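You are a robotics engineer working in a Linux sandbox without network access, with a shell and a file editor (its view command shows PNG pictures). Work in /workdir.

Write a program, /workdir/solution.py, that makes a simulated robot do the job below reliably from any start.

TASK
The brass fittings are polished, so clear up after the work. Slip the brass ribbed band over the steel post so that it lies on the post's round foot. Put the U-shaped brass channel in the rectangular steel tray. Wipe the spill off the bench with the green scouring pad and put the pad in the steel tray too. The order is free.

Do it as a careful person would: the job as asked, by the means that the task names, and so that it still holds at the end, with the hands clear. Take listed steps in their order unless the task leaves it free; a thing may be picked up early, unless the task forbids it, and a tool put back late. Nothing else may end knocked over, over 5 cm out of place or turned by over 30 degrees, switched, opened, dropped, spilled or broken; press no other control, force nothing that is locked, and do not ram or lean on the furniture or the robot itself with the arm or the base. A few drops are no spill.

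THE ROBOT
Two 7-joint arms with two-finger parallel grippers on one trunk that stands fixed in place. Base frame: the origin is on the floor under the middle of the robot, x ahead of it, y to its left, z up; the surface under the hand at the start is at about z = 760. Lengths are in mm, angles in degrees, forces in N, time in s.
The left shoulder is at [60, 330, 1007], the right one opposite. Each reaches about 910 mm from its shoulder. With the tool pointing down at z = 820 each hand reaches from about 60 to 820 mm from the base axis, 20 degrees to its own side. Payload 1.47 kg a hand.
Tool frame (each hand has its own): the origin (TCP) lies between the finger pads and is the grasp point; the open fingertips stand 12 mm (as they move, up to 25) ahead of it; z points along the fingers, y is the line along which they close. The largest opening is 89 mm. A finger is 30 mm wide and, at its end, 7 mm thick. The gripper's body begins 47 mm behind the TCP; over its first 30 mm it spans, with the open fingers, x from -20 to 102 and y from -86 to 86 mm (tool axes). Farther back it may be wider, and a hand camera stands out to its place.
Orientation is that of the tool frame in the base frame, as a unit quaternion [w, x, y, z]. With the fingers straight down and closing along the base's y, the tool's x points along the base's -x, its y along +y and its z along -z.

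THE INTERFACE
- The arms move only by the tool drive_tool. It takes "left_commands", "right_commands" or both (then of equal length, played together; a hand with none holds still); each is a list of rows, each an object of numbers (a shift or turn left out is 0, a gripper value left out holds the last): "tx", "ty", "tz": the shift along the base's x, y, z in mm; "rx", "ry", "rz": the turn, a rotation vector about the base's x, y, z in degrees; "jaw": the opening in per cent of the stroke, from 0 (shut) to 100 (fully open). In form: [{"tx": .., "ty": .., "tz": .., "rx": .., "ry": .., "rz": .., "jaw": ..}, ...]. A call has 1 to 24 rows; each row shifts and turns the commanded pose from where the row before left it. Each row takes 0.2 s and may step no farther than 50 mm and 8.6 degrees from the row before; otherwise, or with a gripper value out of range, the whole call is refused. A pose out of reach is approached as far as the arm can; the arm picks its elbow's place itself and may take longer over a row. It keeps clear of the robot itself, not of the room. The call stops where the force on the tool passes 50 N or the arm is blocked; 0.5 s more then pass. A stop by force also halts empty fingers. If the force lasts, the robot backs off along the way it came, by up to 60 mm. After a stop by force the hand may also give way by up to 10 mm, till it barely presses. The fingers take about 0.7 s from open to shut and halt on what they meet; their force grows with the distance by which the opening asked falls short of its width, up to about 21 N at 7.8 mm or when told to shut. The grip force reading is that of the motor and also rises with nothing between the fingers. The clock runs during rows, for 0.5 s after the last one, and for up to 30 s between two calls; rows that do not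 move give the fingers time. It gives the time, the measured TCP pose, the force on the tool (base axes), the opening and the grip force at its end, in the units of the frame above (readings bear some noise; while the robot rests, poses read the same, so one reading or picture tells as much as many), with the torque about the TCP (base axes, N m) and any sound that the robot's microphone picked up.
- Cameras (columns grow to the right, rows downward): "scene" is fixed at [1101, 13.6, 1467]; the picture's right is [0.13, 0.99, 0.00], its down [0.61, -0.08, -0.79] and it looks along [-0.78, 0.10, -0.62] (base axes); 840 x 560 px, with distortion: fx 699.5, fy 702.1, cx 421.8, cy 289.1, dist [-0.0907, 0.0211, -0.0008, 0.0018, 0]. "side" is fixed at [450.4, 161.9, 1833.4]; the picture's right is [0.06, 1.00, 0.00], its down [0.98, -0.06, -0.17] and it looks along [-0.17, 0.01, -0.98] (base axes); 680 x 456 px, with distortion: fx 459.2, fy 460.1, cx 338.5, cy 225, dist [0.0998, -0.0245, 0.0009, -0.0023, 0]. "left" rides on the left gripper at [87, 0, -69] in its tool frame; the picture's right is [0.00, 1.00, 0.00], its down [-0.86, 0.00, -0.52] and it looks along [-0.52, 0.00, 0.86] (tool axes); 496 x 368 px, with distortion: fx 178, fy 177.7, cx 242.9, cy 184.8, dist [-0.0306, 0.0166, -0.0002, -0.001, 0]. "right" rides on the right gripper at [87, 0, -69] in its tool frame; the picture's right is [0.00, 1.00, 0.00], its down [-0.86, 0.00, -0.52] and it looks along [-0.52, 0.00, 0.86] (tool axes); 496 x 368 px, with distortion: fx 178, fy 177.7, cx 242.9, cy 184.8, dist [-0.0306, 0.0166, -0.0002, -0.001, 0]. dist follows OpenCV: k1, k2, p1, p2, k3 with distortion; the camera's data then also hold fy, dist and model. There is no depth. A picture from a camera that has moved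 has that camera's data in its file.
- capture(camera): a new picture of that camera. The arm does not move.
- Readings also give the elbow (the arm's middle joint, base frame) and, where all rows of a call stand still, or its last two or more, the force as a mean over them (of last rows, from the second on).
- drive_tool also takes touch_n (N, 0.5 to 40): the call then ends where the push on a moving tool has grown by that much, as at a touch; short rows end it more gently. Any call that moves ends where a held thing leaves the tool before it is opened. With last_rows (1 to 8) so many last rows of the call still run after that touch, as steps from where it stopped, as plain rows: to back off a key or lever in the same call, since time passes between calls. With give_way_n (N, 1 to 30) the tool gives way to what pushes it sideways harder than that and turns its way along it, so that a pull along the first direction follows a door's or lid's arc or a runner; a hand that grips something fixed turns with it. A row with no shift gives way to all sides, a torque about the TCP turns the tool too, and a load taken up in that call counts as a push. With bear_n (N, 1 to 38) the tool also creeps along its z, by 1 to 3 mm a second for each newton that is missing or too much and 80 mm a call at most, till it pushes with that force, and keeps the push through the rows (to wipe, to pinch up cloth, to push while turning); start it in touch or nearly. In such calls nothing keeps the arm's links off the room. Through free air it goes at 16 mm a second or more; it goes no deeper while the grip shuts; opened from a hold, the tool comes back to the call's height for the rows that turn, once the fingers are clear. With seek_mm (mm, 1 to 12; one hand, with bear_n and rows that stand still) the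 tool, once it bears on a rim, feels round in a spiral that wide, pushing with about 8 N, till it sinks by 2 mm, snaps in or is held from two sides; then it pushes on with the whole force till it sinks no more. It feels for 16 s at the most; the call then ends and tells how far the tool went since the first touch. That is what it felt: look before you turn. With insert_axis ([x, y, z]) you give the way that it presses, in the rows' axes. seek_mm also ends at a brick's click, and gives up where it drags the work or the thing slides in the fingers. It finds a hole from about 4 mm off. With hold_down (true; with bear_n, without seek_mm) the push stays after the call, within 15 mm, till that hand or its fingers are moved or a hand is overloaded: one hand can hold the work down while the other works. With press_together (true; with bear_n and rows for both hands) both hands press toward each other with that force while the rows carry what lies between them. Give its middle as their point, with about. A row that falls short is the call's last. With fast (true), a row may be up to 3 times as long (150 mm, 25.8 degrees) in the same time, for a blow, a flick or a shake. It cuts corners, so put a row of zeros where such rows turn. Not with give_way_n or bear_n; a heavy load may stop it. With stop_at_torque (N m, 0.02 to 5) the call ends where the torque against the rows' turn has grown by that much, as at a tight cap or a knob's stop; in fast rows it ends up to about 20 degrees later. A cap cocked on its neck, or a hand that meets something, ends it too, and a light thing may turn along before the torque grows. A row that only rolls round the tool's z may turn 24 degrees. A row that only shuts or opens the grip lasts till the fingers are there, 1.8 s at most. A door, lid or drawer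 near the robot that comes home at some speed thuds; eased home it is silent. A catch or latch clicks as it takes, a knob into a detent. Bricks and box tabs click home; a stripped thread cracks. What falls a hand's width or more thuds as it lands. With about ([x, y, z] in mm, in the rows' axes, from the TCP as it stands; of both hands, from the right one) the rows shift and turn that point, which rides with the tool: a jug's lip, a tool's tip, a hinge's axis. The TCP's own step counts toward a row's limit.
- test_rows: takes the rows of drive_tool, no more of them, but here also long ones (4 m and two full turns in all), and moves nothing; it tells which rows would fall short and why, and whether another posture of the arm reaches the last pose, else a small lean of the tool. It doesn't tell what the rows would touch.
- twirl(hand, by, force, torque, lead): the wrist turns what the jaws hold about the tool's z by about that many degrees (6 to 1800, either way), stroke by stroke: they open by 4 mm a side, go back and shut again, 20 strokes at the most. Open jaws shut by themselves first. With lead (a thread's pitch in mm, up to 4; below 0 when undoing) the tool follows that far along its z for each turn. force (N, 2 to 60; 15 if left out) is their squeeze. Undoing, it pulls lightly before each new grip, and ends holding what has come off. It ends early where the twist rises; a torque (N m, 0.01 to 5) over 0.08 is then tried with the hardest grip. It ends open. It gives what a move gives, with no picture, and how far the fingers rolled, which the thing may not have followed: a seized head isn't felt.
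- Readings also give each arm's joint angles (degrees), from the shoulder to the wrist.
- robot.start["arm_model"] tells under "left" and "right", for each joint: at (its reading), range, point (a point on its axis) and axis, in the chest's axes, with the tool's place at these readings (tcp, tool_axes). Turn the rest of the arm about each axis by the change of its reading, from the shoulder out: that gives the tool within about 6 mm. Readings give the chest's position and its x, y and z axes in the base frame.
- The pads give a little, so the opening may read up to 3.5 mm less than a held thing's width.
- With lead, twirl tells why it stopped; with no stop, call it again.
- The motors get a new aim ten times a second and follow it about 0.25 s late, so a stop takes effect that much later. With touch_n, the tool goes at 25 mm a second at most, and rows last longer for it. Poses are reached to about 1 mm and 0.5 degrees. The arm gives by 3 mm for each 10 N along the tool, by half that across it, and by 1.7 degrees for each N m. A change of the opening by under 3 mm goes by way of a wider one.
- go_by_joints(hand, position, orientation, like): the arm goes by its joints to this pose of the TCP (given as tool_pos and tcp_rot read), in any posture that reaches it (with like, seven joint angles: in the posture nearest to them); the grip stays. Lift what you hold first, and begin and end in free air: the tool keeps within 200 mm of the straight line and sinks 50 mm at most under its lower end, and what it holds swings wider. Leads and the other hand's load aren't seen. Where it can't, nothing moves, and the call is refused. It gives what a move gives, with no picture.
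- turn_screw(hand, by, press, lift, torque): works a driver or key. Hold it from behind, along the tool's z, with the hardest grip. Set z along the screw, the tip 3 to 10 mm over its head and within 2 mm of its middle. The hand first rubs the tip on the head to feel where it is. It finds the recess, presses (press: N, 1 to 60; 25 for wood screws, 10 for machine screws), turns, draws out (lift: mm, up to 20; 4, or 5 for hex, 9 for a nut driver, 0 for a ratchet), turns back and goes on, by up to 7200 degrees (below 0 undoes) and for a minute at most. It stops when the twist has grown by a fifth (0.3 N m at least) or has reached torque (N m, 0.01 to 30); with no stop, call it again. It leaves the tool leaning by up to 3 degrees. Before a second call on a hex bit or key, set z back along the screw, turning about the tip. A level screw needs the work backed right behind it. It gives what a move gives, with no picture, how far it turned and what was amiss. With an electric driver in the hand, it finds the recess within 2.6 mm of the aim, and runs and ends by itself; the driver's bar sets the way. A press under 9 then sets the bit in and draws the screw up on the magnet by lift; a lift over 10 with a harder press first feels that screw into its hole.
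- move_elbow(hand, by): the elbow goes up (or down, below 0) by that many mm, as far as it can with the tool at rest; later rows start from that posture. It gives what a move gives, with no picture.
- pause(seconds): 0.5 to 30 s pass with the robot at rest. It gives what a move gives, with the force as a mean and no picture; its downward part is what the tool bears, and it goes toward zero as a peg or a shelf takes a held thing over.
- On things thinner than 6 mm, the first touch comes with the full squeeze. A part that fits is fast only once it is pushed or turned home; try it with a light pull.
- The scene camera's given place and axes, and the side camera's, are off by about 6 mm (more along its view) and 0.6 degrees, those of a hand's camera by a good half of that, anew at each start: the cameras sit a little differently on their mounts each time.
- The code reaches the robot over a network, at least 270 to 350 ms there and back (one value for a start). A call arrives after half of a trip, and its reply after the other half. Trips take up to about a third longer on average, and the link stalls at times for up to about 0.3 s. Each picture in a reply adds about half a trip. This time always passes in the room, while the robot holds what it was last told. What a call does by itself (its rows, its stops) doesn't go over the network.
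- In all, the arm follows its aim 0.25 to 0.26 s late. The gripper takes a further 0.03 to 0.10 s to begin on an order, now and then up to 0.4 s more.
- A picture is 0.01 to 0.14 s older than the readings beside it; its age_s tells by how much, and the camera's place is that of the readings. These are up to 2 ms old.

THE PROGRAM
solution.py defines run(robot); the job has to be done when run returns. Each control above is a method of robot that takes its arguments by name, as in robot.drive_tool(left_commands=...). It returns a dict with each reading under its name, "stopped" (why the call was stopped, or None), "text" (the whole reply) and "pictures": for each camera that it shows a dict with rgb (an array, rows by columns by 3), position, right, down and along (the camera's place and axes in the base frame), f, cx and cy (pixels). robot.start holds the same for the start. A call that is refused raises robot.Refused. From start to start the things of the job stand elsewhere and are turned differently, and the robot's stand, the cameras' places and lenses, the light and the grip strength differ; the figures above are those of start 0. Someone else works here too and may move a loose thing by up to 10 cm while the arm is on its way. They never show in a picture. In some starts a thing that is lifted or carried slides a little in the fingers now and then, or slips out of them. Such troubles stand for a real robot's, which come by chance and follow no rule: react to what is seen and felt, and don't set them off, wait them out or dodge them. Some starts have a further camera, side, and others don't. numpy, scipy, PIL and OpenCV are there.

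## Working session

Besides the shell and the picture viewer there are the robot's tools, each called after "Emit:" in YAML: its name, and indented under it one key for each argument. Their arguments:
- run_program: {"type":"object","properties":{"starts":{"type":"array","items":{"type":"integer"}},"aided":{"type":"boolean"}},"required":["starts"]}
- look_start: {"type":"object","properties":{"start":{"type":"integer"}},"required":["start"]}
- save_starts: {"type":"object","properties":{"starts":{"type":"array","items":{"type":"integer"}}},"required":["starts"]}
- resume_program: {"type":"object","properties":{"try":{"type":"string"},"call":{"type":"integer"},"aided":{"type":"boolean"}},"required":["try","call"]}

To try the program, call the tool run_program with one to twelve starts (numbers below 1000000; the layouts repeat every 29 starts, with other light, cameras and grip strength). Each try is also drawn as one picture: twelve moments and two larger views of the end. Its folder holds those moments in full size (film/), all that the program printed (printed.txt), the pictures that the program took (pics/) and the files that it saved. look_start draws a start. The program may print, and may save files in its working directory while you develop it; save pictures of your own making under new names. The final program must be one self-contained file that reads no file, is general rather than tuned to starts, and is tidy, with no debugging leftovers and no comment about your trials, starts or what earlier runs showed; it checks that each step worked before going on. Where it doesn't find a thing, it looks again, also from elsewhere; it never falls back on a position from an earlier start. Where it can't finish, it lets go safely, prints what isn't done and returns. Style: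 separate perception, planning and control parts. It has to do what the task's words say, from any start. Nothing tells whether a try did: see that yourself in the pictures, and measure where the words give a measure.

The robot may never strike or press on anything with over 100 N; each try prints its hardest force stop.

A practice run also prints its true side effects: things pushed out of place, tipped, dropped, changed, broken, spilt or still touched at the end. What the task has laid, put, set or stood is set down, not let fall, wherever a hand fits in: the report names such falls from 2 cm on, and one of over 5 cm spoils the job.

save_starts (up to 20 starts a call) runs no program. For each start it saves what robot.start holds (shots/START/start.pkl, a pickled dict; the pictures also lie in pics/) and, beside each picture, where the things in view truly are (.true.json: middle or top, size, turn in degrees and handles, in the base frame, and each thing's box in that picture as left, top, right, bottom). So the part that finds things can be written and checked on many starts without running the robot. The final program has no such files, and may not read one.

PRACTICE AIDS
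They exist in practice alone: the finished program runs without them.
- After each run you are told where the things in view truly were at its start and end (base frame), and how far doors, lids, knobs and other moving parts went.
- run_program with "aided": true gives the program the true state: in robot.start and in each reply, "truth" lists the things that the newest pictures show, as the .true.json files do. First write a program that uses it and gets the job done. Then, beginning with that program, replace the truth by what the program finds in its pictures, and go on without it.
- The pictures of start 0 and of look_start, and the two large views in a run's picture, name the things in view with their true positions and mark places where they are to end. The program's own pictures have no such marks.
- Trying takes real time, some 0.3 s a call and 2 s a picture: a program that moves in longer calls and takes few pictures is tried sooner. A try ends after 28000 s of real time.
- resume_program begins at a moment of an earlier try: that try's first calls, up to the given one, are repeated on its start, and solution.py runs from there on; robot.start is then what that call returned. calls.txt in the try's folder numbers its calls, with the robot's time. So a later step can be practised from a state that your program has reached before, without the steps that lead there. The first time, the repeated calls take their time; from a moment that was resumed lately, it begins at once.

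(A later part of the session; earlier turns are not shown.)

```bash
cd /workdir && ls && wc -l src/*.py && cat build.sh && cat src/a_common.py src/b_view.py
```

```text
__pycache__
base.py
base2.py
body.py
build.sh
caps.py
caps2.py
dev.py
devtail.py
ed.py
final.py
kin.py
log.txt
mont.py
moved.py
p1.py
p2.py
p3.py
p4.py
p5.py
p6.py
p7.py
p8.py
pdev.py
pics
runs
sc_a.py
sc_b.py
sc_c.py
sc_d.py
sc_none.py
shots
solution.py
src
src_v1
start0
t1.py
t10.py
t11.py
t12.py
t13.py
t2.py
t3.py
t4.py
t5.py
t6.py
t7.py
t8.py
t9.py
viz
vm.py
vv.py
   56 src/a_common.py
  221 src/b_view.py
  498 src/c_find.py
  345 src/d_plan.py
  451 src/e_control.py
 1571 total
#!/bin/sh
cat src/a_*.py src/b_*.py src/c_*.py src/d_*.py src/e_*.py > final.py
if [ "$1" = dev ]; then cat final.py devtail.py ${2:-sc_none.py} > solution.py; else cp final.py solution.py; fi
python3 -c "import solution" && wc -l solution.py
"""Clear up after polishing: channel into the tray, band onto the post, wipe, pad into the tray.

Lengths are in mm and angles in degrees; places are in the robot's base frame.
The file has three parts: perception, planning and control.
"""
import contextlib
import copy
import itertools
from dataclasses import dataclass, replace

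import cv2
import numpy as np
from scipy import ndimage, optimize
from scipy.spatial.transform import Rotation

# ======================================================================================
# Sizes of the things
# ======================================================================================

BENCH_Z = 760.0
POST_RADIUS, POST_BORE, POST_HEIGHT = 19.0, 17.0, 166.0
FOOT_RADIUS, FOOT_HEIGHT = 50.0, 6.0
BAND_RADIUS, BAND_HEIGHT = 40.5, 30.0
CHANNEL_LENGTH, CHANNEL_WIDTH, CHANNEL_TALL, CHANNEL_LOW, CHANNEL_SHEET = 80.0, 60.0, 40.0, 12.0, 2.0
TRAY_LENGTH, TRAY_WIDTH, TRAY_HEIGHT, TRAY_FLOOR = 260.0, 180.0, 40.0, 4.0
PAD_LENGTH, PAD_WIDTH, PAD_THICKNESS = 100.0, 70.0, 7.0
FULL_OPENING = 89.0


def heading(yaw):
    """The level unit vector that points along yaw."""
    return np.array([np.cos(np.radians(yaw)), np.sin(np.radians(yaw)), 0.0])


def turn(axes, angles):
    return Rotation.from_euler(axes, angles, degrees=True).as_matrix()


def box_corners(low, high):
    return np.array(list(itertools.product(*zip(low, high))), float)


def box_surface(low, high, spacing=10.0):
    ticks = [np.linspace(a, b, int(np.ceil((b - a) / spacing)) + 1) for a, b in zip(low, high)]
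    points = np.stack(np.meshgrid(*ticks, indexing="ij"), -1).reshape(-1, 3)
    return points[((points == low) | (points == high)).any(axis=1)]


def flat_distance(a, b):
    return float(np.hypot(a[0] - b[0], a[1] - b[1]))


def fingertip_reach(opening):
    """How far the fingertips stand ahead of the TCP; they swing forward as they close."""
    return 25.0 - 13.0 * (opening / FULL_OPENING) ** 3


# ======================================================================================
# Perception
# ======================================================================================

class Grid:
    """A level raster over the bench; rows run along x and columns along y."""

    def __init__(self, low, high, step):
        self.low, self.step = np.array(low[:2], float), float(step)
        self.x, self.y = np.meshgrid(np.arange(low[0], high[0], step), np.arange(low[1], high[1], step),
                                     indexing="ij")
        self.shape = self.x.shape

    @classmethod
    def around(cls, centre, reach, step):
        centre = np.asarray(centre[:2], float)
        return cls(centre - reach, centre + reach, step)

    def points(self, z):
        return np.stack([self.x, self.y, np.full(self.shape, float(z))], -1)

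    def place(self, cell):
        return self.low + self.step * np.asarray(cell, float)

    def distance(self, point):
        return np.hypot(self.x - point[0], self.y - point[1])

    def sample(self, image, points):
        cells = (np.asarray(points)[..., :2] - self.low) / self.step
        return ndimage.map_coordinates(image, np.moveaxis(cells, -1, 0), order=1, mode="nearest")


WORK_AREA = ((180.0, -460.0), (900.0, 800.0))


class Camera:
    """A lens with its place; a correction is a shift and a turn along the camera's own axes."""

    def __init__(self, picture, correction=np.zeros(6)):
        given = Rotation.from_matrix(np.array([picture[k] for k in ("right", "down", "along")]).T)
        self.origin = np.asarray(picture["position"], float) + given.apply(correction[:3])
        self.axes = (given * Rotation.from_rotvec(correction[3:], degrees=True)).as_matrix()
        self.focal = np.array([picture["f"], picture.get("fy", picture["f"])], float)
        self.centre = np.array([picture["cx"], picture["cy"]], float)
        self.distortion = np.asarray(picture.get("dist", np.zeros(5)), float)

    def project(self, points):
        """Pixels (column, row) of points; those far outside the view land outside the picture."""
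        local = (np.asarray(points, float) - self.origin) @ self.axes
        x, y = np.moveaxis(local[..., :2] / np.maximum(local[..., 2:], 1.0), -1, 0)
        k1, k2, p1, p2, k3 = self.distortion
        r2 = np.minimum(x * x + y * y, 3.5)
        gain = 1 + r2 * (k1 + r2 * (k2 + r2 * k3))
        bent = np.stack([x * gain + 2 * p1 * x * y + p2 * (r2 + 2 * x * x),
                         y * gain + p1 * (r2 + 2 * y * y) + 2 * p2 * x * y], -1)
        return np.clip(bent * self.focal + self.centre, -3000, 3000)

    def on_plane(self, pixels, z):
        """Where the rays through the pixels meet the level plane at height z."""
        matrix = np.array([[self.focal[0], 0, self.centre[0]], [0, self.focal[1], self.centre[1]], [0, 0, 1]])
        ideal = cv2.undistortPoints(np.asarray(pixels, float).reshape(-1, 1, 2), matrix, self.distortion)[:, 0]
        rays = np.c_[ideal, np.ones(len(ideal))] @ self.axes.T
        return self.origin + rays * ((z - self.origin[2]) / np.minimum(rays[:, 2], -1e-3))[:, None]

    def pixel_size(self, points):
        """The length that one pixel covers on a level surface at these points."""
        rays = np.asarray(points, float) - self.origin
        length = np.linalg.norm(rays, axis=-1)
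        depth = np.maximum(rays @ self.axes[:, 2], 1.0)
        return depth / self.focal[0] * np.sqrt(depth / np.maximum(-rays[..., 2], 1.0)) * (length / depth) ** 0.25


class View(Camera):
    """A picture, with its colours expressed relative to the bench so that light and tint drop out."""

    def __init__(self, name, picture, correction=np.zeros(6), hand=None):
        super().__init__(picture, correction)
        self.name, self.picture, self.hand = name, picture, hand
        rgb = np.asarray(picture["rgb"], np.float32)[..., :3]
        self.valid = self._unobstructed(rgb.shape[:2])
        self.log = np.log(rgb + 6.0)
        self.log -= self._bench_colour()
        self.light = self.log.mean(axis=2)
        self.red = self.log[..., 0] - self.log[..., 1]
        self.blue = self.log[..., 2] - self.log[..., 1]

    def corrected(self, correction):
        return View(self.name, self.picture, correction, self.hand)

    def without(self, points):
        """The same view, blind where the convex body with these corners stands."""
        view = copy.copy(self)
        view.valid = self.valid.copy()
        ahead = points[(points - self.origin) @ self.axes[:, 2] > 15]
        if len(ahead):
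            cv2.fillConvexPoly(view.valid, cv2.convexHull(self.project(ahead).astype(np.int32)), 0)
        return view

    def without_pad(self):
        """The same view, blind on and right beside the pad, which is nearly black where it is wet."""
        view = copy.copy(self)
        view.valid = self.valid * ~ndimage.binary_dilation((self.green() > 0.3) | (self.light < -0.9), iterations=4)
        return view

    def _unobstructed(self, shape):
        """All of the picture but the gripper that carries the camera."""
        mask = np.ones(shape, np.uint8)
        if self.hand is not None:
            position, axes, opening = self.hand
            half, tip = opening / 2, fingertip_reach(opening)
            parts = [box_corners((-20, -60, -60), (22, 60, -46))]
            for side in (np.array([1, 1, 1]), np.array([1, -1, 1])):
                parts.append(side * box_corners((-15, half, -30), (15, half + 9, tip)))
                parts.append(side * np.r_[box_corners((-15, half, tip - 40), (15, half + 17, tip - 28)),
                                          box_corners((-10, 15, -60), (10, 42 + half, -56 + tip))])
            for part in parts:
                outline = cv2.convexHull(self.project(position + part @ axes.T).astype(np.int32))
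                cv2.fillConvexPoly(mask, outline, 0)
            body_row = self.project(position + axes @ np.array([22.0, 0.0, -46.0]))[1]
            mask[int(body_row):] = 0
            mask = cv2.erode(mask, np.ones((7, 7), np.uint8))
        return mask.astype(np.float32)

    def _bench_colour(self):
        """The commonest colour on the part of the work area that is in view."""
        points = Grid((300, -400), (700, 620), 8).points(BENCH_Z)
        weight = self.read(self.valid, points) / self.pixel_size(points) ** 2
        colours = self.read(self.log, points)[weight > 0]
        weight = weight[weight > 0]
        if len(weight) < 50:
            return np.median(self.log[self.valid > 0], axis=0)
        tints = np.c_[colours[:, 0] - colours[:, 1], colours[:, 2] - colours[:, 1]]
        weight = weight * np.clip(tints[:, 0] - tints[:, 1], 0.02, 0.3) * (colours.mean(axis=1) > 4.0)
        weight += 1e-9
        counts, reds, blues = np.histogram2d(*tints.T, bins=100, range=[(-0.4, 0.6), (-0.8, 0.2)], weights=weight)
        peak = np.unravel_index(ndimage.gaussian_filter(counts, 2).argmax(), counts.shape)
        near = np.linalg.norm(tints - [reds[peak[0]], blues[peak[1]]], axis=1) < 0.05
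        return np.median(colours[near] if near.any() else colours, axis=0)

    def read(self, image, points):
        """The image's values at a two-dimensional array of points; zero outside the picture."""
        pixels = self.project(points).astype(np.float32)
        return cv2.remap(image, pixels[..., 0], pixels[..., 1], cv2.INTER_LINEAR)

    def seen(self, points, coarsest=4.0):
        return (self.read(self.valid, points) > 0.99) & (self.pixel_size(points) < coarsest)

    def brass(self):
        """How surely each pixel is brass, from 0 to 1."""
        yellow = -self.blue - 1.5 * np.maximum(self.red - 0.12, 0) - 2.0 * np.maximum(-self.red - 0.22, 0)
        yellow += np.clip(self.red, 0, 0.06) * np.clip(-self.light / 0.5, 0, 1)
        return np.clip((yellow - 0.07) / 0.11, 0, 1) * self.valid

    def steel(self):
        """How surely each pixel is the tray's grey, from 0 to 1."""
        return np.clip(self.blue - self.red - 0.08, 0, 0.12) / 0.12 * (self.light > -1.3) * self.valid

    def green(self):
        """How surely each pixel is the scouring pad's green, from 0 to 1."""
        return np.clip((-self.red - 0.21) / 0.15, 0, 1) * (self.blue < 0.08) * self.valid


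def bench_texture(view, grid):
    """The view's fine detail laid out on the grid, and where the view shows it sharply."""
    points = grid.points(BENCH_Z)
    flat = view.read(view.light, points)
    detail = cv2.GaussianBlur(flat, (0, 0), 0.8) - cv2.GaussianBlur(flat, (0, 0), 5)
    return np.tanh(12 * detail), view.seen(points, 2.8)


def texture_matches(first, second, grid, reach):
    """Pairs of places at which two textures show the same patch of the bench."""
    textures, seen = zip(first, second)
    half, slack = 14, int(reach / grid.step)
    inside = ndimage.minimum_filter(seen[0] & seen[1], 2 * half + 5)
    pairs = []
    for i in range(half + slack, grid.shape[0] - half - slack, 20):
        for j in range(half + slack, grid.shape[1] - half - slack, 20):
            if not inside[i, j]:
                continue
            patch = textures[0][i - half:i + half + 1, j - half:j + half + 1]
            window = textures[1][i - half - slack:i + half + slack + 1, j - half - slack:j + half + slack + 1]
            score = cv2.matchTemplate(window, patch, cv2.TM_CCOEFF_NORMED)
            a, b = np.unravel_index(score.argmax(), score.shape)
            if score[a, b] < 0.55 or not (0 < a < 2 * slack and 0 < b < 2 * slack):
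                continue
            lines = np.array([score[a - 1:a + 2, b], score[a, b - 1:b + 2]])
            curvature = 2 * lines[:, 1] - lines[:, 0] - lines[:, 2]
            if curvature.min() > 0.02:
                shift = np.array([a, b]) - slack + (lines[:, 2] - lines[:, 0]) / (2 * curvature)
                pairs.append([[*grid.place((i, j)), BENCH_Z], [*grid.place(shift + (i, j)), BENCH_Z]])
    return np.array(pairs).reshape(-1, 2, 3)


def calibrate(views):
    """Corrections for the cameras' mounts that make all the views agree on the bench's texture."""
    names = sorted({view.name for view in views})
    doubt = np.array([[3.5] * 3 + [0.35] * 3 if name == "left" else [8.0] * 3 + [0.6] * 3 for name in names])
    grid = Grid(*WORK_AREA, 1.5)
    found = np.zeros((len(names), 6))
    for reach, tolerance in ((36, 3.0), (9, 0.6)):
        views = [view.corrected(found[names.index(view.name)]) for view in views]
        textures = [bench_texture(view, grid) for view in views]
        links = []
        for i, j in itertools.combinations(range(len(views)), 2):
            pairs = texture_matches(textures[i], textures[j], grid, reach)
            if len(pairs):
                links.append((i, j, views[i].project(pairs[:, 0]), views[j].project(pairs[:, 1])))

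        def misfit(values):
            values = values.reshape(-1, 6)
            cameras = [Camera(view.picture, values[names.index(view.name)]) for view in views]
            gaps = [(cameras[i].on_plane(a, BENCH_Z) - cameras[j].on_plane(b, BENCH_Z))[:, :2].ravel()
                    for i, j, a, b in links]
            return np.concatenate(gaps + [tolerance * (values / doubt).ravel()])

        found = optimize.least_squares(misfit, found.ravel(), loss="cauchy", f_scale=tolerance,
                                       x_scale=doubt.ravel(), ftol=1e-4, max_nfev=25).x.reshape(-1, 6)
    return dict(zip(names, found))
```

```bash
cd /workdir && cat src/c_find.py
```

```text
@dataclass
class Thing:
    """Where a thing's middle is, how it is turned, and how well the pictures agree with that."""
    position: np.ndarray
    axes: np.ndarray
    score: float

    @property
    def yaw(self):
        return float(np.degrees(np.arctan2(self.axes[1, 0], self.axes[0, 0])))

    def carry(self, points):
        return self.position + np.asarray(points, float) @ self.axes.T


UNSEEN = Thing(np.zeros(3), np.eye(3), 0.0)


def best_of(things):
    return max(things, key=lambda thing: thing.score)


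def has_moved(name, before, after):
    """Whether two sightings of a thing differ by more than the pictures' errors."""
    turned = (after.yaw - before.yaw + 90) % 180 - 90 if name in ("channel", "tray") else 0
    return flat_distance(before.position, after.position) > 8 or abs(turned) > 6


def view_weights(views, points):
    return np.array([view.seen(points) / np.maximum(view.pixel_size(points), 1.2) ** 2 for view in views])


def fuse(views, grid, z, image_of):
    """The mean of one kind of image over the views, laid out on the level plane at height z."""
    points = grid.points(z)
    weights = view_weights(views, points)
    layers = np.array([view.read(image_of(view), points) for view in views])
    return ((weights * layers).sum(axis=0) / (weights.sum(axis=0) + 0.02)).astype(np.float32)


def edge_field(views, grid, z):
    """Edges at height z as complex numbers: the size is their strength, the angle twice their normal's."""
    points = grid.points(z)
    weights = view_weights(views, points)
    field = np.zeros(grid.shape, complex)
    for view, weight in zip(views, weights):
        squares = 0
        for image, gain in ((view.light, 1.0), (view.blue, 2.0)):
            flat = cv2.GaussianBlur(view.read(image, points), (0, 0), 0.8)
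            along_x, along_y = np.gradient(flat * gain, grid.step)
            squares = squares + (along_x + 1j * along_y) ** 2
        field += ndimage.minimum_filter(weight, 5) * squares / (np.abs(squares) + 0.025 ** 2)
    return field / (weights.sum(axis=0) + 0.02)


def circle_outline(radius):
    angles = np.linspace(0, 2 * np.pi, 90, endpoint=False)
    return radius * np.c_[np.cos(angles), np.sin(angles)], angles


def tray_outline(yaw):
    """Points on the straight parts of the tray's rim, with the directions of their normals."""
    points, normals = [], []
    for side, (out, along) in enumerate([(TRAY_LENGTH, TRAY_WIDTH), (TRAY_WIDTH, TRAY_LENGTH)] * 2):
        for offset in np.arange(-along / 2 + 15, along / 2 - 14, 3.0):
            points.append((out / 2 - 1.5) * heading(yaw + 90 * side) + offset * heading(yaw + 90 * side + 90))
            normals.append(np.radians(yaw + 90 * side))
    return np.array(points)[:, :2], np.array(normals)


def outline_score(field, grid, centre, outline):
    points, normals = outline
    return float(np.mean((grid.sample(field, centre + points) * np.exp(-2j * normals)).real))


def outline_scores(field, grid, outline):
    """outline_score for every cell of the grid as the centre."""
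    points, normals = outline
    cells = np.round(points / grid.step).astype(int)
    half = np.abs(cells).max()
    kernel = np.zeros((2 * half + 1,) * 2, complex)
    np.add.at(kernel, tuple((cells + half).T), np.exp(2j * normals) / len(normals))
    return sum(cv2.filter2D(part(field).astype(np.float32), -1, part(kernel).astype(np.float32),
                            borderType=cv2.BORDER_CONSTANT) for part in (np.real, np.imag))


def climb(score, start, steps):
    """The parameters near start with the highest score, and that score."""
    start, steps = np.asarray(start, float), np.asarray(steps, float)
    result = optimize.minimize(lambda u: -score(start + steps * u), np.zeros(len(start)), method="Nelder-Mead",
                               options=dict(initial_simplex=np.r_[np.zeros((1, len(start))), np.eye(len(start))],
                                            xatol=0.04, fatol=1e-3, maxfev=70 * len(start)))
    return start + steps * result.x, -float(result.fun)


def search_grid(near, reach, step):
    return Grid(*WORK_AREA, step) if near is None else Grid.around(near, reach, step)


def find_post(views, near=None):
    """The post, by the rim of its foot and the mouth of its tube; the position is the foot's top."""
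    rings = ((BENCH_Z + FOOT_HEIGHT - 1, circle_outline(FOOT_RADIUS)),
             (BENCH_Z + POST_HEIGHT, circle_outline(POST_BORE + 0.5)))
    grid = search_grid(near, 190, 2.5)
    foot, mouth = (outline_scores(edge_field(views, grid, z), grid, outline) for z, outline in rings)
    scores = foot + 0.7 * ndimage.maximum_filter(mouth, 3)
    guess = grid.place(np.unravel_index(scores.argmax(), grid.shape))
    grid = Grid.around(guess, 66, 1.0)
    fields = [ndimage.gaussian_filter(edge_field(views, grid, z), 1.0) for z, _ in rings]
    centre, score = climb(lambda c: np.mean([outline_score(field, grid, c, outline)
                                             for field, (_, outline) in zip(fields, rings)]), guess, (2, 2))
    return Thing(np.r_[centre, BENCH_Z + FOOT_HEIGHT], np.eye(3), score)


def find_tray(views, near=None):
    """The tray, by its rim and its grey; the position is the middle of its floor."""
    grid = search_grid(near, 290, 2.5)
    field = ndimage.gaussian_filter(edge_field(views, grid, BENCH_Z + TRAY_HEIGHT), 1.0)
    grey = ndimage.uniform_filter(fuse(views, grid, BENCH_Z + TRAY_HEIGHT, View.steel), int(150 / grid.step))
    yaws = np.arange(0, 180, 2.5)
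    scores = np.array([outline_scores(field, grid, tray_outline(yaw)) for yaw in yaws]) * np.clip(2 * grey, 0, 1)
    best = np.unravel_index(scores.argmax(), scores.shape)
    pose, score = climb(lambda p: outline_score(field, grid, p[:2], tray_outline(p[2])),
                        [*grid.place(best[1:]), yaws[best[0]]], (2, 2, 1))
    return Thing(np.r_[pose[:2], BENCH_Z + TRAY_FLOOR], turn("z", pose[2]), min(score, 1.5 * scores[best]))


def band_parts():
    """The ribbed band as convex pieces around its middle."""
    profile = np.array([(35.0, -15.0), (39.2, -6.5), (39.2, 6.5), (35.0, 15.0), (33.0, 15.0), (33.0, -15.0)])
    spokes = [np.outer(profile[:, 0], heading(yaw)) + np.outer(profile[:, 1], (0, 0, 1)) for yaw in range(0, 361, 15)]
    return np.array([np.r_[a, b] for a, b in zip(spokes, spokes[1:])])


def channel_parts():
    """The channel's floor, tall wall and low wall, around the middle of its bounding box."""
    x, y, z = CHANNEL_LENGTH / 2, CHANNEL_WIDTH / 2, CHANNEL_TALL / 2
    return np.array([box_corners((-x, -y, -z), (x, y, CHANNEL_SHEET - z)),
                     box_corners((-x, y - CHANNEL_SHEET, -z), (x, y, z)),
                     box_corners((-x, -y, -z), (x, CHANNEL_SHEET - y, CHANNEL_LOW - z))])


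SHAPES = {"band": band_parts(), "channel": channel_parts(),
          "pad": box_corners((-0.5,) * 3, (0.5,) * 3)[None] * (PAD_LENGTH, PAD_WIDTH, PAD_THICKNESS)}
CHANNEL_SLOPE = np.degrees(np.arctan2(CHANNEL_TALL - CHANNEL_LOW, CHANNEL_WIDTH - CHANNEL_SHEET))
TIPPED = {"band": [turn("x", 90)],
          "channel": [turn("x", -90), turn("x", 180 - CHANNEL_SLOPE), turn("y", 90), turn("y", -90)]}
PROPPED = {"band": [turn("x", 30)], "channel": [turn("x", 35), turn("x", -35), turn("y", 28), turn("y", -28)]}
CLEAR_FIT = {"band": 0.9, "channel": 0.96}
POOREST_FIT = 0.7


def past_post(views, post):
    """The views without the post's tube, which hides things and mirrors their colours."""
    ring = np.c_[circle_outline(POST_RADIUS + 1.5)[0][::6], np.zeros(15)] + post.position
    tube = np.concatenate([ring + (0, 0, height) for height in np.linspace(0, POST_HEIGHT - FOOT_HEIGHT, 9)])
    return [view.without(tube) for view in views]


def past_tray(view, tray, place):
    """The view without those walls of the tray that stand before the place, unless brass shows in front of them."""
    half = np.array([TRAY_LENGTH / 2, TRAY_WIDTH / 2, TRAY_HEIGHT - TRAY_FLOOR])
    corners, clear = box_corners((*-half[:2], -TRAY_FLOOR), half), view
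    camera, thing = (np.array([view.origin, place]) - tray.position) @ tray.axes
    for axis, side in itertools.product((0, 1), (1, -1)):
        if (side * camera[axis] > half[axis]) != (side * thing[axis] > half[axis]):
            clear = clear.without(tray.carry(corners[side * corners[:, axis] > 0]))
    clear = copy.copy(clear)
    clear.valid = np.maximum(clear.valid, view.brass() > 0.3)
    return clear


class Silhouette:
    """The brass that some views show around one place, for comparing with a shape's outline."""

    def __init__(self, views, centre, reach=62):
        self.windows = []
        for view in views:
            size = view.valid.shape[::-1]
            pixels = view.project(centre + box_corners((-reach, -reach, -25), (reach, reach, 35)))
            low = np.clip(pixels.min(axis=0), 0, size).astype(int)
            high = np.clip(pixels.max(axis=0), 0, size).astype(int)
            if (high - low).min() < 12:
                continue
            crop = np.s_[low[1]:high[1], low[0]:high[0]]
            self.windows.append((view, low, view.brass()[crop], view.valid[crop]))

    def overlap(self, parts):
        """How well the parts' outline matches the brass, from 0 to 1."""
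        shared = total = 0.0
        for view, low, brass, valid in self.windows:
            drawn = np.zeros((3 * brass.shape[0], 3 * brass.shape[1]), np.uint8)
            for corners in np.round(((view.project(parts) - low) * 3 + 1) * 8).astype(np.int32):
                cv2.fillConvexPoly(drawn, cv2.convexHull(corners), 255, shift=3)
            drawn = cv2.resize(drawn, brass.shape[::-1], interpolation=cv2.INTER_AREA).astype(np.float32)
            drawn = cv2.GaussianBlur(drawn, (5, 5), 0.8) * valid / 255
            shared += float((drawn * brass).sum())
            total += float((drawn * drawn).sum() + (brass * brass).sum())
        return 2 * shared / (total + 20)


def resting(kind, rest, x, y, yaw, floor):
    axes = turn("z", yaw) @ rest
    return Thing(np.array([x, y, floor - (SHAPES[kind] @ axes[2]).min()]), axes, 0.0)


def fit_resting(kind, rest, silhouette, centre, floor):
    """The best place and turn for a brass thing that rests in one given way."""
    def score(pose):
        return silhouette.overlap(resting(kind, rest, *pose, floor).carry(SHAPES[kind]))

    if kind == "band" and rest[2, 2] > 0.9:
        pose, best = climb(lambda p: score([*p, 0]), centre[:2], (5, 5))
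        return replace(resting(kind, rest, *pose, 0, floor), score=best)
    likeliest = max(range(0, 360, 15), key=lambda yaw: score([*centre[:2], yaw]))
    pose, _ = max((climb(score, [*centre[:2], likeliest + quarter], (8, 8, 15)) for quarter in (0, 90, 180, 270)),
                  key=lambda fit: fit[1])
    pose, best = climb(score, pose, (2, 2, 3))
    return replace(resting(kind, rest, *pose, floor), score=best)


def fit_propped(kind, lean, silhouette, centre, floor):
    """The best place and turn for a brass thing that leans on something, at about the given slant."""
    start = fit_resting(kind, lean, silhouette, centre, floor)

    def posed(values):
        return resting(kind, turn("xy", values[3:]) @ start.axes, *values[:3], floor)

    values, score = climb(lambda v: silhouette.overlap(posed(v).carry(SHAPES[kind])),
                          [*start.position[:2], 0, 0, 0], (3, 3, 5, 8, 8))
    return replace(posed(values), score=score)


def fit_fallen(kind, silhouette, centre, floor):
    """The best tipped or propped pose; its score is marked down, so that it has to beat a flat one clearly."""
    options = [(0.015, fit_resting(kind, rest, silhouette, centre, floor)) for rest in TIPPED[kind]]
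    options += [(0.025, fit_propped(kind, lean, silhouette, centre, floor)) for lean in PROPPED[kind]]
    return best_of(replace(fit, score=fit.score - doubt) for doubt, fit in options)


def best_views(views, centre, count):
    """The views that show a place best; a hand's views come first as no arm can hide the place in them."""
    points = Grid.around(centre, 50, 10).points(BENCH_Z + 15)
    merit = [weight.mean() * (1.0 if view.hand is not None else 0.05)
             for view, weight in zip(views, view_weights(views, points))]
    return [views[i] for i in np.argsort(merit)[::-1][:count] if merit[i] > 0.25 * max(merit)]


def share_in_view(views, points):
    return float(np.any([view.seen(points) for view in views], axis=0).mean())


def inside_tray(tray, points, margin=0.0):
    local = (np.asarray(points, float) - tray.position) @ tray.axes
    return (np.abs(local[..., 0]) < TRAY_LENGTH / 2 - margin) & (np.abs(local[..., 1]) < TRAY_WIDTH / 2 - margin)


def floor_height(point, post, tray):
    """The height of what a thing at this place lies on."""
    if inside_tray(tray, np.r_[point[:2], 0]):
        return BENCH_Z + TRAY_FLOOR
    if flat_distance(point, post.position) < FOOT_RADIUS:
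        return BENCH_Z + FOOT_HEIGHT
    return BENCH_Z


def brass_patches(views, grid):
    """The middles of the largest patches of brass, leaving out those as orange as wood or polish."""
    disc = (Grid.around((0, 0), 46.5, grid.step).distance((-1.5, -1.5)) < 45).astype(np.float32) * grid.step ** 2
    area, redness = (cv2.GaussianBlur(cv2.filter2D(fuse(views, grid, BENCH_Z + 12, image_of), -1, disc,
                                                   borderType=cv2.BORDER_CONSTANT), (0, 0), 3)
                     for image_of in (View.brass, lambda view: view.brass() * view.red))
    peaks = np.argwhere((area == ndimage.maximum_filter(area, 19)) & (area > 500) & (redness < 0.078 * area))
    return [np.r_[grid.place(cell), BENCH_Z + 15] for cell in sorted(peaks, key=lambda cell: -area[tuple(cell)])[:4]]


def fit_patch(views, centre, post, tray):
    """The best fits of the band and of the channel to one patch of brass."""
    floor = floor_height(centre, post, tray)
    silhouette = Silhouette([past_tray(view, tray, centre) for view in best_views(views, centre, 3)], centre)
    fits = {kind: fit_resting(kind, np.eye(3), silhouette, centre, floor) for kind in CLEAR_FIT}
    if any(fit.score > CLEAR_FIT[kind] for kind, fit in fits.items()):
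        return fits
    return {kind: best_of([fit, fit_fallen(kind, silhouette, centre, floor)]) for kind, fit in fits.items()}


def find_brass(views, post, tray, near=None):
    """The band and the channel. The patches of brass are dealt out to suit both; then each is sought beside
    the other, as two things that touch make only one patch."""
    def patches(views, near):
        return [fit_patch(views, centre, post, tray) for centre in brass_patches(views, search_grid(near, 190, 3.0))
                if near is None or flat_distance(centre, near) < 135]

    def if_shown(kind, fit, views):
        return fit if share_in_view(views, fit.carry(SHAPES[kind])) > 0.6 else UNSEEN

    views = past_post(views, post)
    deals = [{"band": first["band"], "channel": second["channel"]} for first, second in
             itertools.permutations(patches(views, near) + [dict.fromkeys(CLEAR_FIT, UNSEEN)] * 2, 2)]
    deal = max(deals, key=lambda deal: sum(max(fit.score, POOREST_FIT - 0.15) for fit in deal.values()))
    found = {kind: if_shown(kind, fit, views) for kind, fit in deal.items()}
    for kind, other in 2 * (("band", "channel"), ("channel", "band")):
        if found[kind].score < CLEAR_FIT[kind] and found[other] is not UNSEEN:
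            rest = [view.without(found[other].carry(SHAPES[other]).reshape(-1, 3)) for view in views]
            beside = [if_shown(kind, patch[kind], rest) for patch in patches(rest, found[other].position)]
            found[kind] = best_of([found[kind], *beside])
    return found


def refit_brass(kind, view, thing):
    """The thing as one close view shows it, starting from where it is believed to be."""
    silhouette = Silhouette([view], thing.position)

    def moved(change):
        return Thing(thing.position + (*change[:2], 0), turn("z", change[2]) @ thing.axes, 0.0)

    change, score = climb(lambda c: silhouette.overlap(moved(c).carry(SHAPES[kind])), (0, 0, 0), (3, 3, 3))
    return replace(moved(change), score=score)


def refit_held_band(view, band):
    """The band in the fingers, by its dark outline; it can slide between them, along its x and z, and tip."""
    shade = cv2.GaussianBlur(view.light + view.blue, (0, 0), 0.8)
    doubt = np.array([5.0, 5.0, 8.0, 8.0])

    def slid(change):
        return Thing(band.carry((change[0], 0, change[1])), band.axes @ turn("yx", change[2:]), 0.0)

    def read(image, pixels):
        return ndimage.map_coordinates(image, pixels[:, ::-1].T, order=1, mode="nearest")

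    def contrast(change, depth):
        corners = view.project(slid(change).carry(SHAPES["band"].reshape(-1, 3)))
        corners = corners[cv2.convexHull(corners.astype(np.float32), returnPoints=False)[:, 0]]
        sides = np.repeat(np.roll(corners, -1, axis=0) - corners, 4, axis=0)
        pixels = np.repeat(corners, 4, axis=0) + sides * np.tile([[0.125], [0.375], [0.625], [0.875]], (len(corners), 1))
        lengths = np.linalg.norm(sides, axis=1) + 1e-9
        outward = depth * sides[:, ::-1] * (1, -1) / lengths[:, None]
        weights = lengths * read(view.valid, pixels)
        steps = np.tanh(read(shade, pixels + outward) - read(shade, pixels - outward))
        return float(weights @ steps / (weights.sum() + 1)) - 0.01 * np.sum((change / doubt) ** 2)

    fits = []
    for start in ((0, 0, 0, 0), (0, 8, 0, 0), (0, -8, 0, 0), (8, 0, 0, 0), (-8, 0, 0, 0)):
        coarse, _ = climb(lambda c: contrast(c, 7) + contrast(c, 3), start, 0.6 * doubt)
        fits.append(climb(lambda c: contrast(c, 1.5), coarse, 0.2 * doubt))
    change, score = max(fits, key=lambda fit: fit[1])
    return replace(slid(change), score=score)


def find_pad(views, near=None):
    """The pad: its middle and the direction of its long side; the score is the share of it that shows."""
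    grid = search_grid(near, 190, 1.5)
    green = fuse(views, grid, BENCH_Z + PAD_THICKNESS, View.green)
    mask = ndimage.binary_opening(ndimage.binary_closing(green > 0.4, iterations=2), iterations=4)
    labels, count = ndimage.label(mask)
    if not count:
        return UNSEEN
    cells = np.argwhere(labels == 1 + np.argmax(np.bincount(labels.ravel())[1:]))
    corners = cv2.boxPoints(cv2.minAreaRect(cells.astype(np.float32)))
    long_side = max(corners[1] - corners[0], corners[2] - corners[1], key=np.linalg.norm)
    yaw = np.degrees(np.arctan2(long_side[1], long_side[0]))
    share = len(cells) * grid.step ** 2 / (PAD_LENGTH * PAD_WIDTH)
    return Thing(np.r_[grid.place(cells.mean(axis=0)), BENCH_Z + PAD_THICKNESS / 2], turn("z", yaw),
                 min(share, 1 / share))


def find_bench_edge(views):
    """The x at which the bench begins; nearer than that the views show the darker floor."""
    grid = Grid((WORK_AREA[0][0], -100), (600, 600), 3.0)
    bright = np.median(fuse(views, grid, BENCH_Z, lambda view: view.light + 1), axis=1) > 0.72
    return float(grid.x[np.argmax(ndimage.binary_opening(bright, iterations=5)), 0])


def bare_bench(views, grid):
    """The cells that at least one view shows in the bench's own colour."""
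    points = grid.points(BENCH_Z)
    bare = np.zeros(grid.shape, bool)
    for view in views:
        red, blue, light = (cv2.GaussianBlur(view.read(image, points), (0, 0), 2 / grid.step)
                            for image in (view.red, view.blue, view.light))
        bare |= view.seen(points) & (np.hypot(red, blue) < 0.045) & (light > -0.5)
    return bare


def wet_cells(views, grid):
    """The cells with the tint of a film of liquid: a little greyer than the bench, or glinting."""
    tint, light = (cv2.GaussianBlur(fuse(views, grid, BENCH_Z, image_of), (0, 0), 1.2 / grid.step)
                   for image_of in (lambda view: view.blue - view.red, lambda view: view.light))
    return (tint > 0.06) & ((tint < 0.24) | (light > 0.15)) & (light > -0.45)


def find_spill(views, grid, excluded):
    """The cells of the largest wet patch that has bare bench all round it, or None."""
    wet = ndimage.binary_opening(wet_cells(views, grid) & ~excluded, iterations=2)
    labels, count = ndimage.label(wet)
    bare = bare_bench(views, grid)
    for label in np.argsort(-np.bincount(labels.ravel())[1:])[:8] + 1 if count else ():
        patch = ndimage.binary_fill_holes(labels == label)
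        outside = ndimage.distance_transform_edt(~patch) * grid.step
        surround = (outside > 8) & (outside < 20) & ~excluded
        if patch.sum() * grid.step ** 2 > 800 and surround.any() and bare[surround].mean() > 0.8:
            return patch
    return None


def footprint(grid, points, margin=0.0):
    """The cells within the margin of the points' convex outline."""
    cells = (np.reshape(points, (-1, 3))[:, 1::-1] - grid.low[::-1]) / grid.step
    outside = np.ones(grid.shape, np.uint8)
    cv2.fillConvexPoly(outside, cv2.convexHull(np.round(cells).astype(np.int32)), 0)
    return cv2.distanceTransform(outside, cv2.DIST_L2, 5) * grid.step <= margin


SMEAR_REACH = 60.0      # how far a wipe can push liquid beyond the spill


class Scene:
    """All that is known about the bench; a thing that hasn't been found is None."""

    grid = Grid(*WORK_AREA, 2.5)
    LEAST_SCORE = {"post": 0.4, "tray": 0.36, "band": POOREST_FIT, "channel": POOREST_FIT, "pad": 0.4}

    def __init__(self, views):
        hand_views = [view for view in views if view.hand is not None]
        self.things = dict.fromkeys(self.LEAST_SCORE)
        self.edge = find_bench_edge(hand_views)
        self.spill = self.clutter = None
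        for name in self.things:
            self.find(name, views)
        if self.post is None or self.tray is None:
            return
        self.find_spill(hand_views)
        foreign = ~bare_bench(self.of_bench(views), self.grid) & ~self.accounted_for(self.grid)
        if self.spill is not None:
            foreign &= ~footprint(self.grid, self.spill, 10)
        self.clutter = ndimage.binary_opening(foreign, iterations=1)

    @property
    def post(self):
        return self.things["post"]

    @property
    def tray(self):
        return self.things["tray"]

    def find(self, name, views, near=None):
        """Looks for a thing in the views and takes note of it if they show it."""
        if name in ("band", "channel") and (self.post is None or self.tray is None):
            return None
        if name in ("band", "channel"):
            thing = find_brass(views, self.post, self.tray, near)[name]
        else:
            thing = {"post": find_post, "tray": find_tray, "pad": find_pad}[name](views, near)
        if thing.score < self.LEAST_SCORE[name] or thing.position[0] < self.edge - 10:
            return None
        self.things[name] = thing
        return thing

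    def accounted_for(self, grid):
        """The cells that lie off the bench or under one of the things."""
        cells = (grid.x < self.edge + 8) | (grid.distance(self.post.position) < FOOT_RADIUS + 8)
        cells |= inside_tray(self.tray, grid.points(BENCH_Z), -14)
        for name, shape in SHAPES.items():
            if self.things[name] is not None:
                cells |= footprint(grid, self.things[name].carry(shape), 8)
        return cells

    def of_bench(self, views):
        """The views without the post and the tray, whose steel has much the colour of a wet bench."""
        half = np.array([TRAY_LENGTH, TRAY_WIDTH]) / 2 + 5
        tray = self.tray.carry(box_surface((*-half, -TRAY_FLOOR), (*half, TRAY_HEIGHT), 30))
        return [view.without(tray) for view in past_post(views, self.post)]

    def find_spill(self, views):
        patch = find_spill(self.of_bench(views), self.grid, self.accounted_for(self.grid))
        self.spill = None if patch is None else self.grid.points(BENCH_Z)[patch]

    def wet_spots(self, views, area):
        """The points in and around the area that the views show wet, and the share of it that they show at all."""
        views = self.of_bench(views)
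        grid = Grid(area.min(axis=0) - SMEAR_REACH, area.max(axis=0) + SMEAR_REACH, 1.0)
        clutter = self.grid.sample(ndimage.binary_dilation(self.clutter, iterations=3).astype(np.float32),
                                   grid.points(BENCH_Z)) > 0
        around = footprint(grid, area, SMEAR_REACH) & ~self.accounted_for(grid) & (footprint(grid, area, 20) | ~clutter)
        seen = np.any([view.seen(grid.points(BENCH_Z), 2.0) for view in views], axis=0)
        wet = ndimage.binary_opening(wet_cells(views, grid) & around & seen, iterations=1)
        return grid.points(BENCH_Z)[wet], float(seen[around].mean())

    def in_tray(self, name):
        """A channel that shows right at the wall may be leaning on it; a creased pad is smaller than its shape."""
        thing, margin = self.things[name], 6 if name == "channel" else -6
        return thing is not None and bool(inside_tray(self.tray, thing.carry(SHAPES[name]), margin).all())

    def band_on_post(self):
        band = self.things["band"]
        return band is not None and flat_distance(band.position, self.post.position) < 20
```

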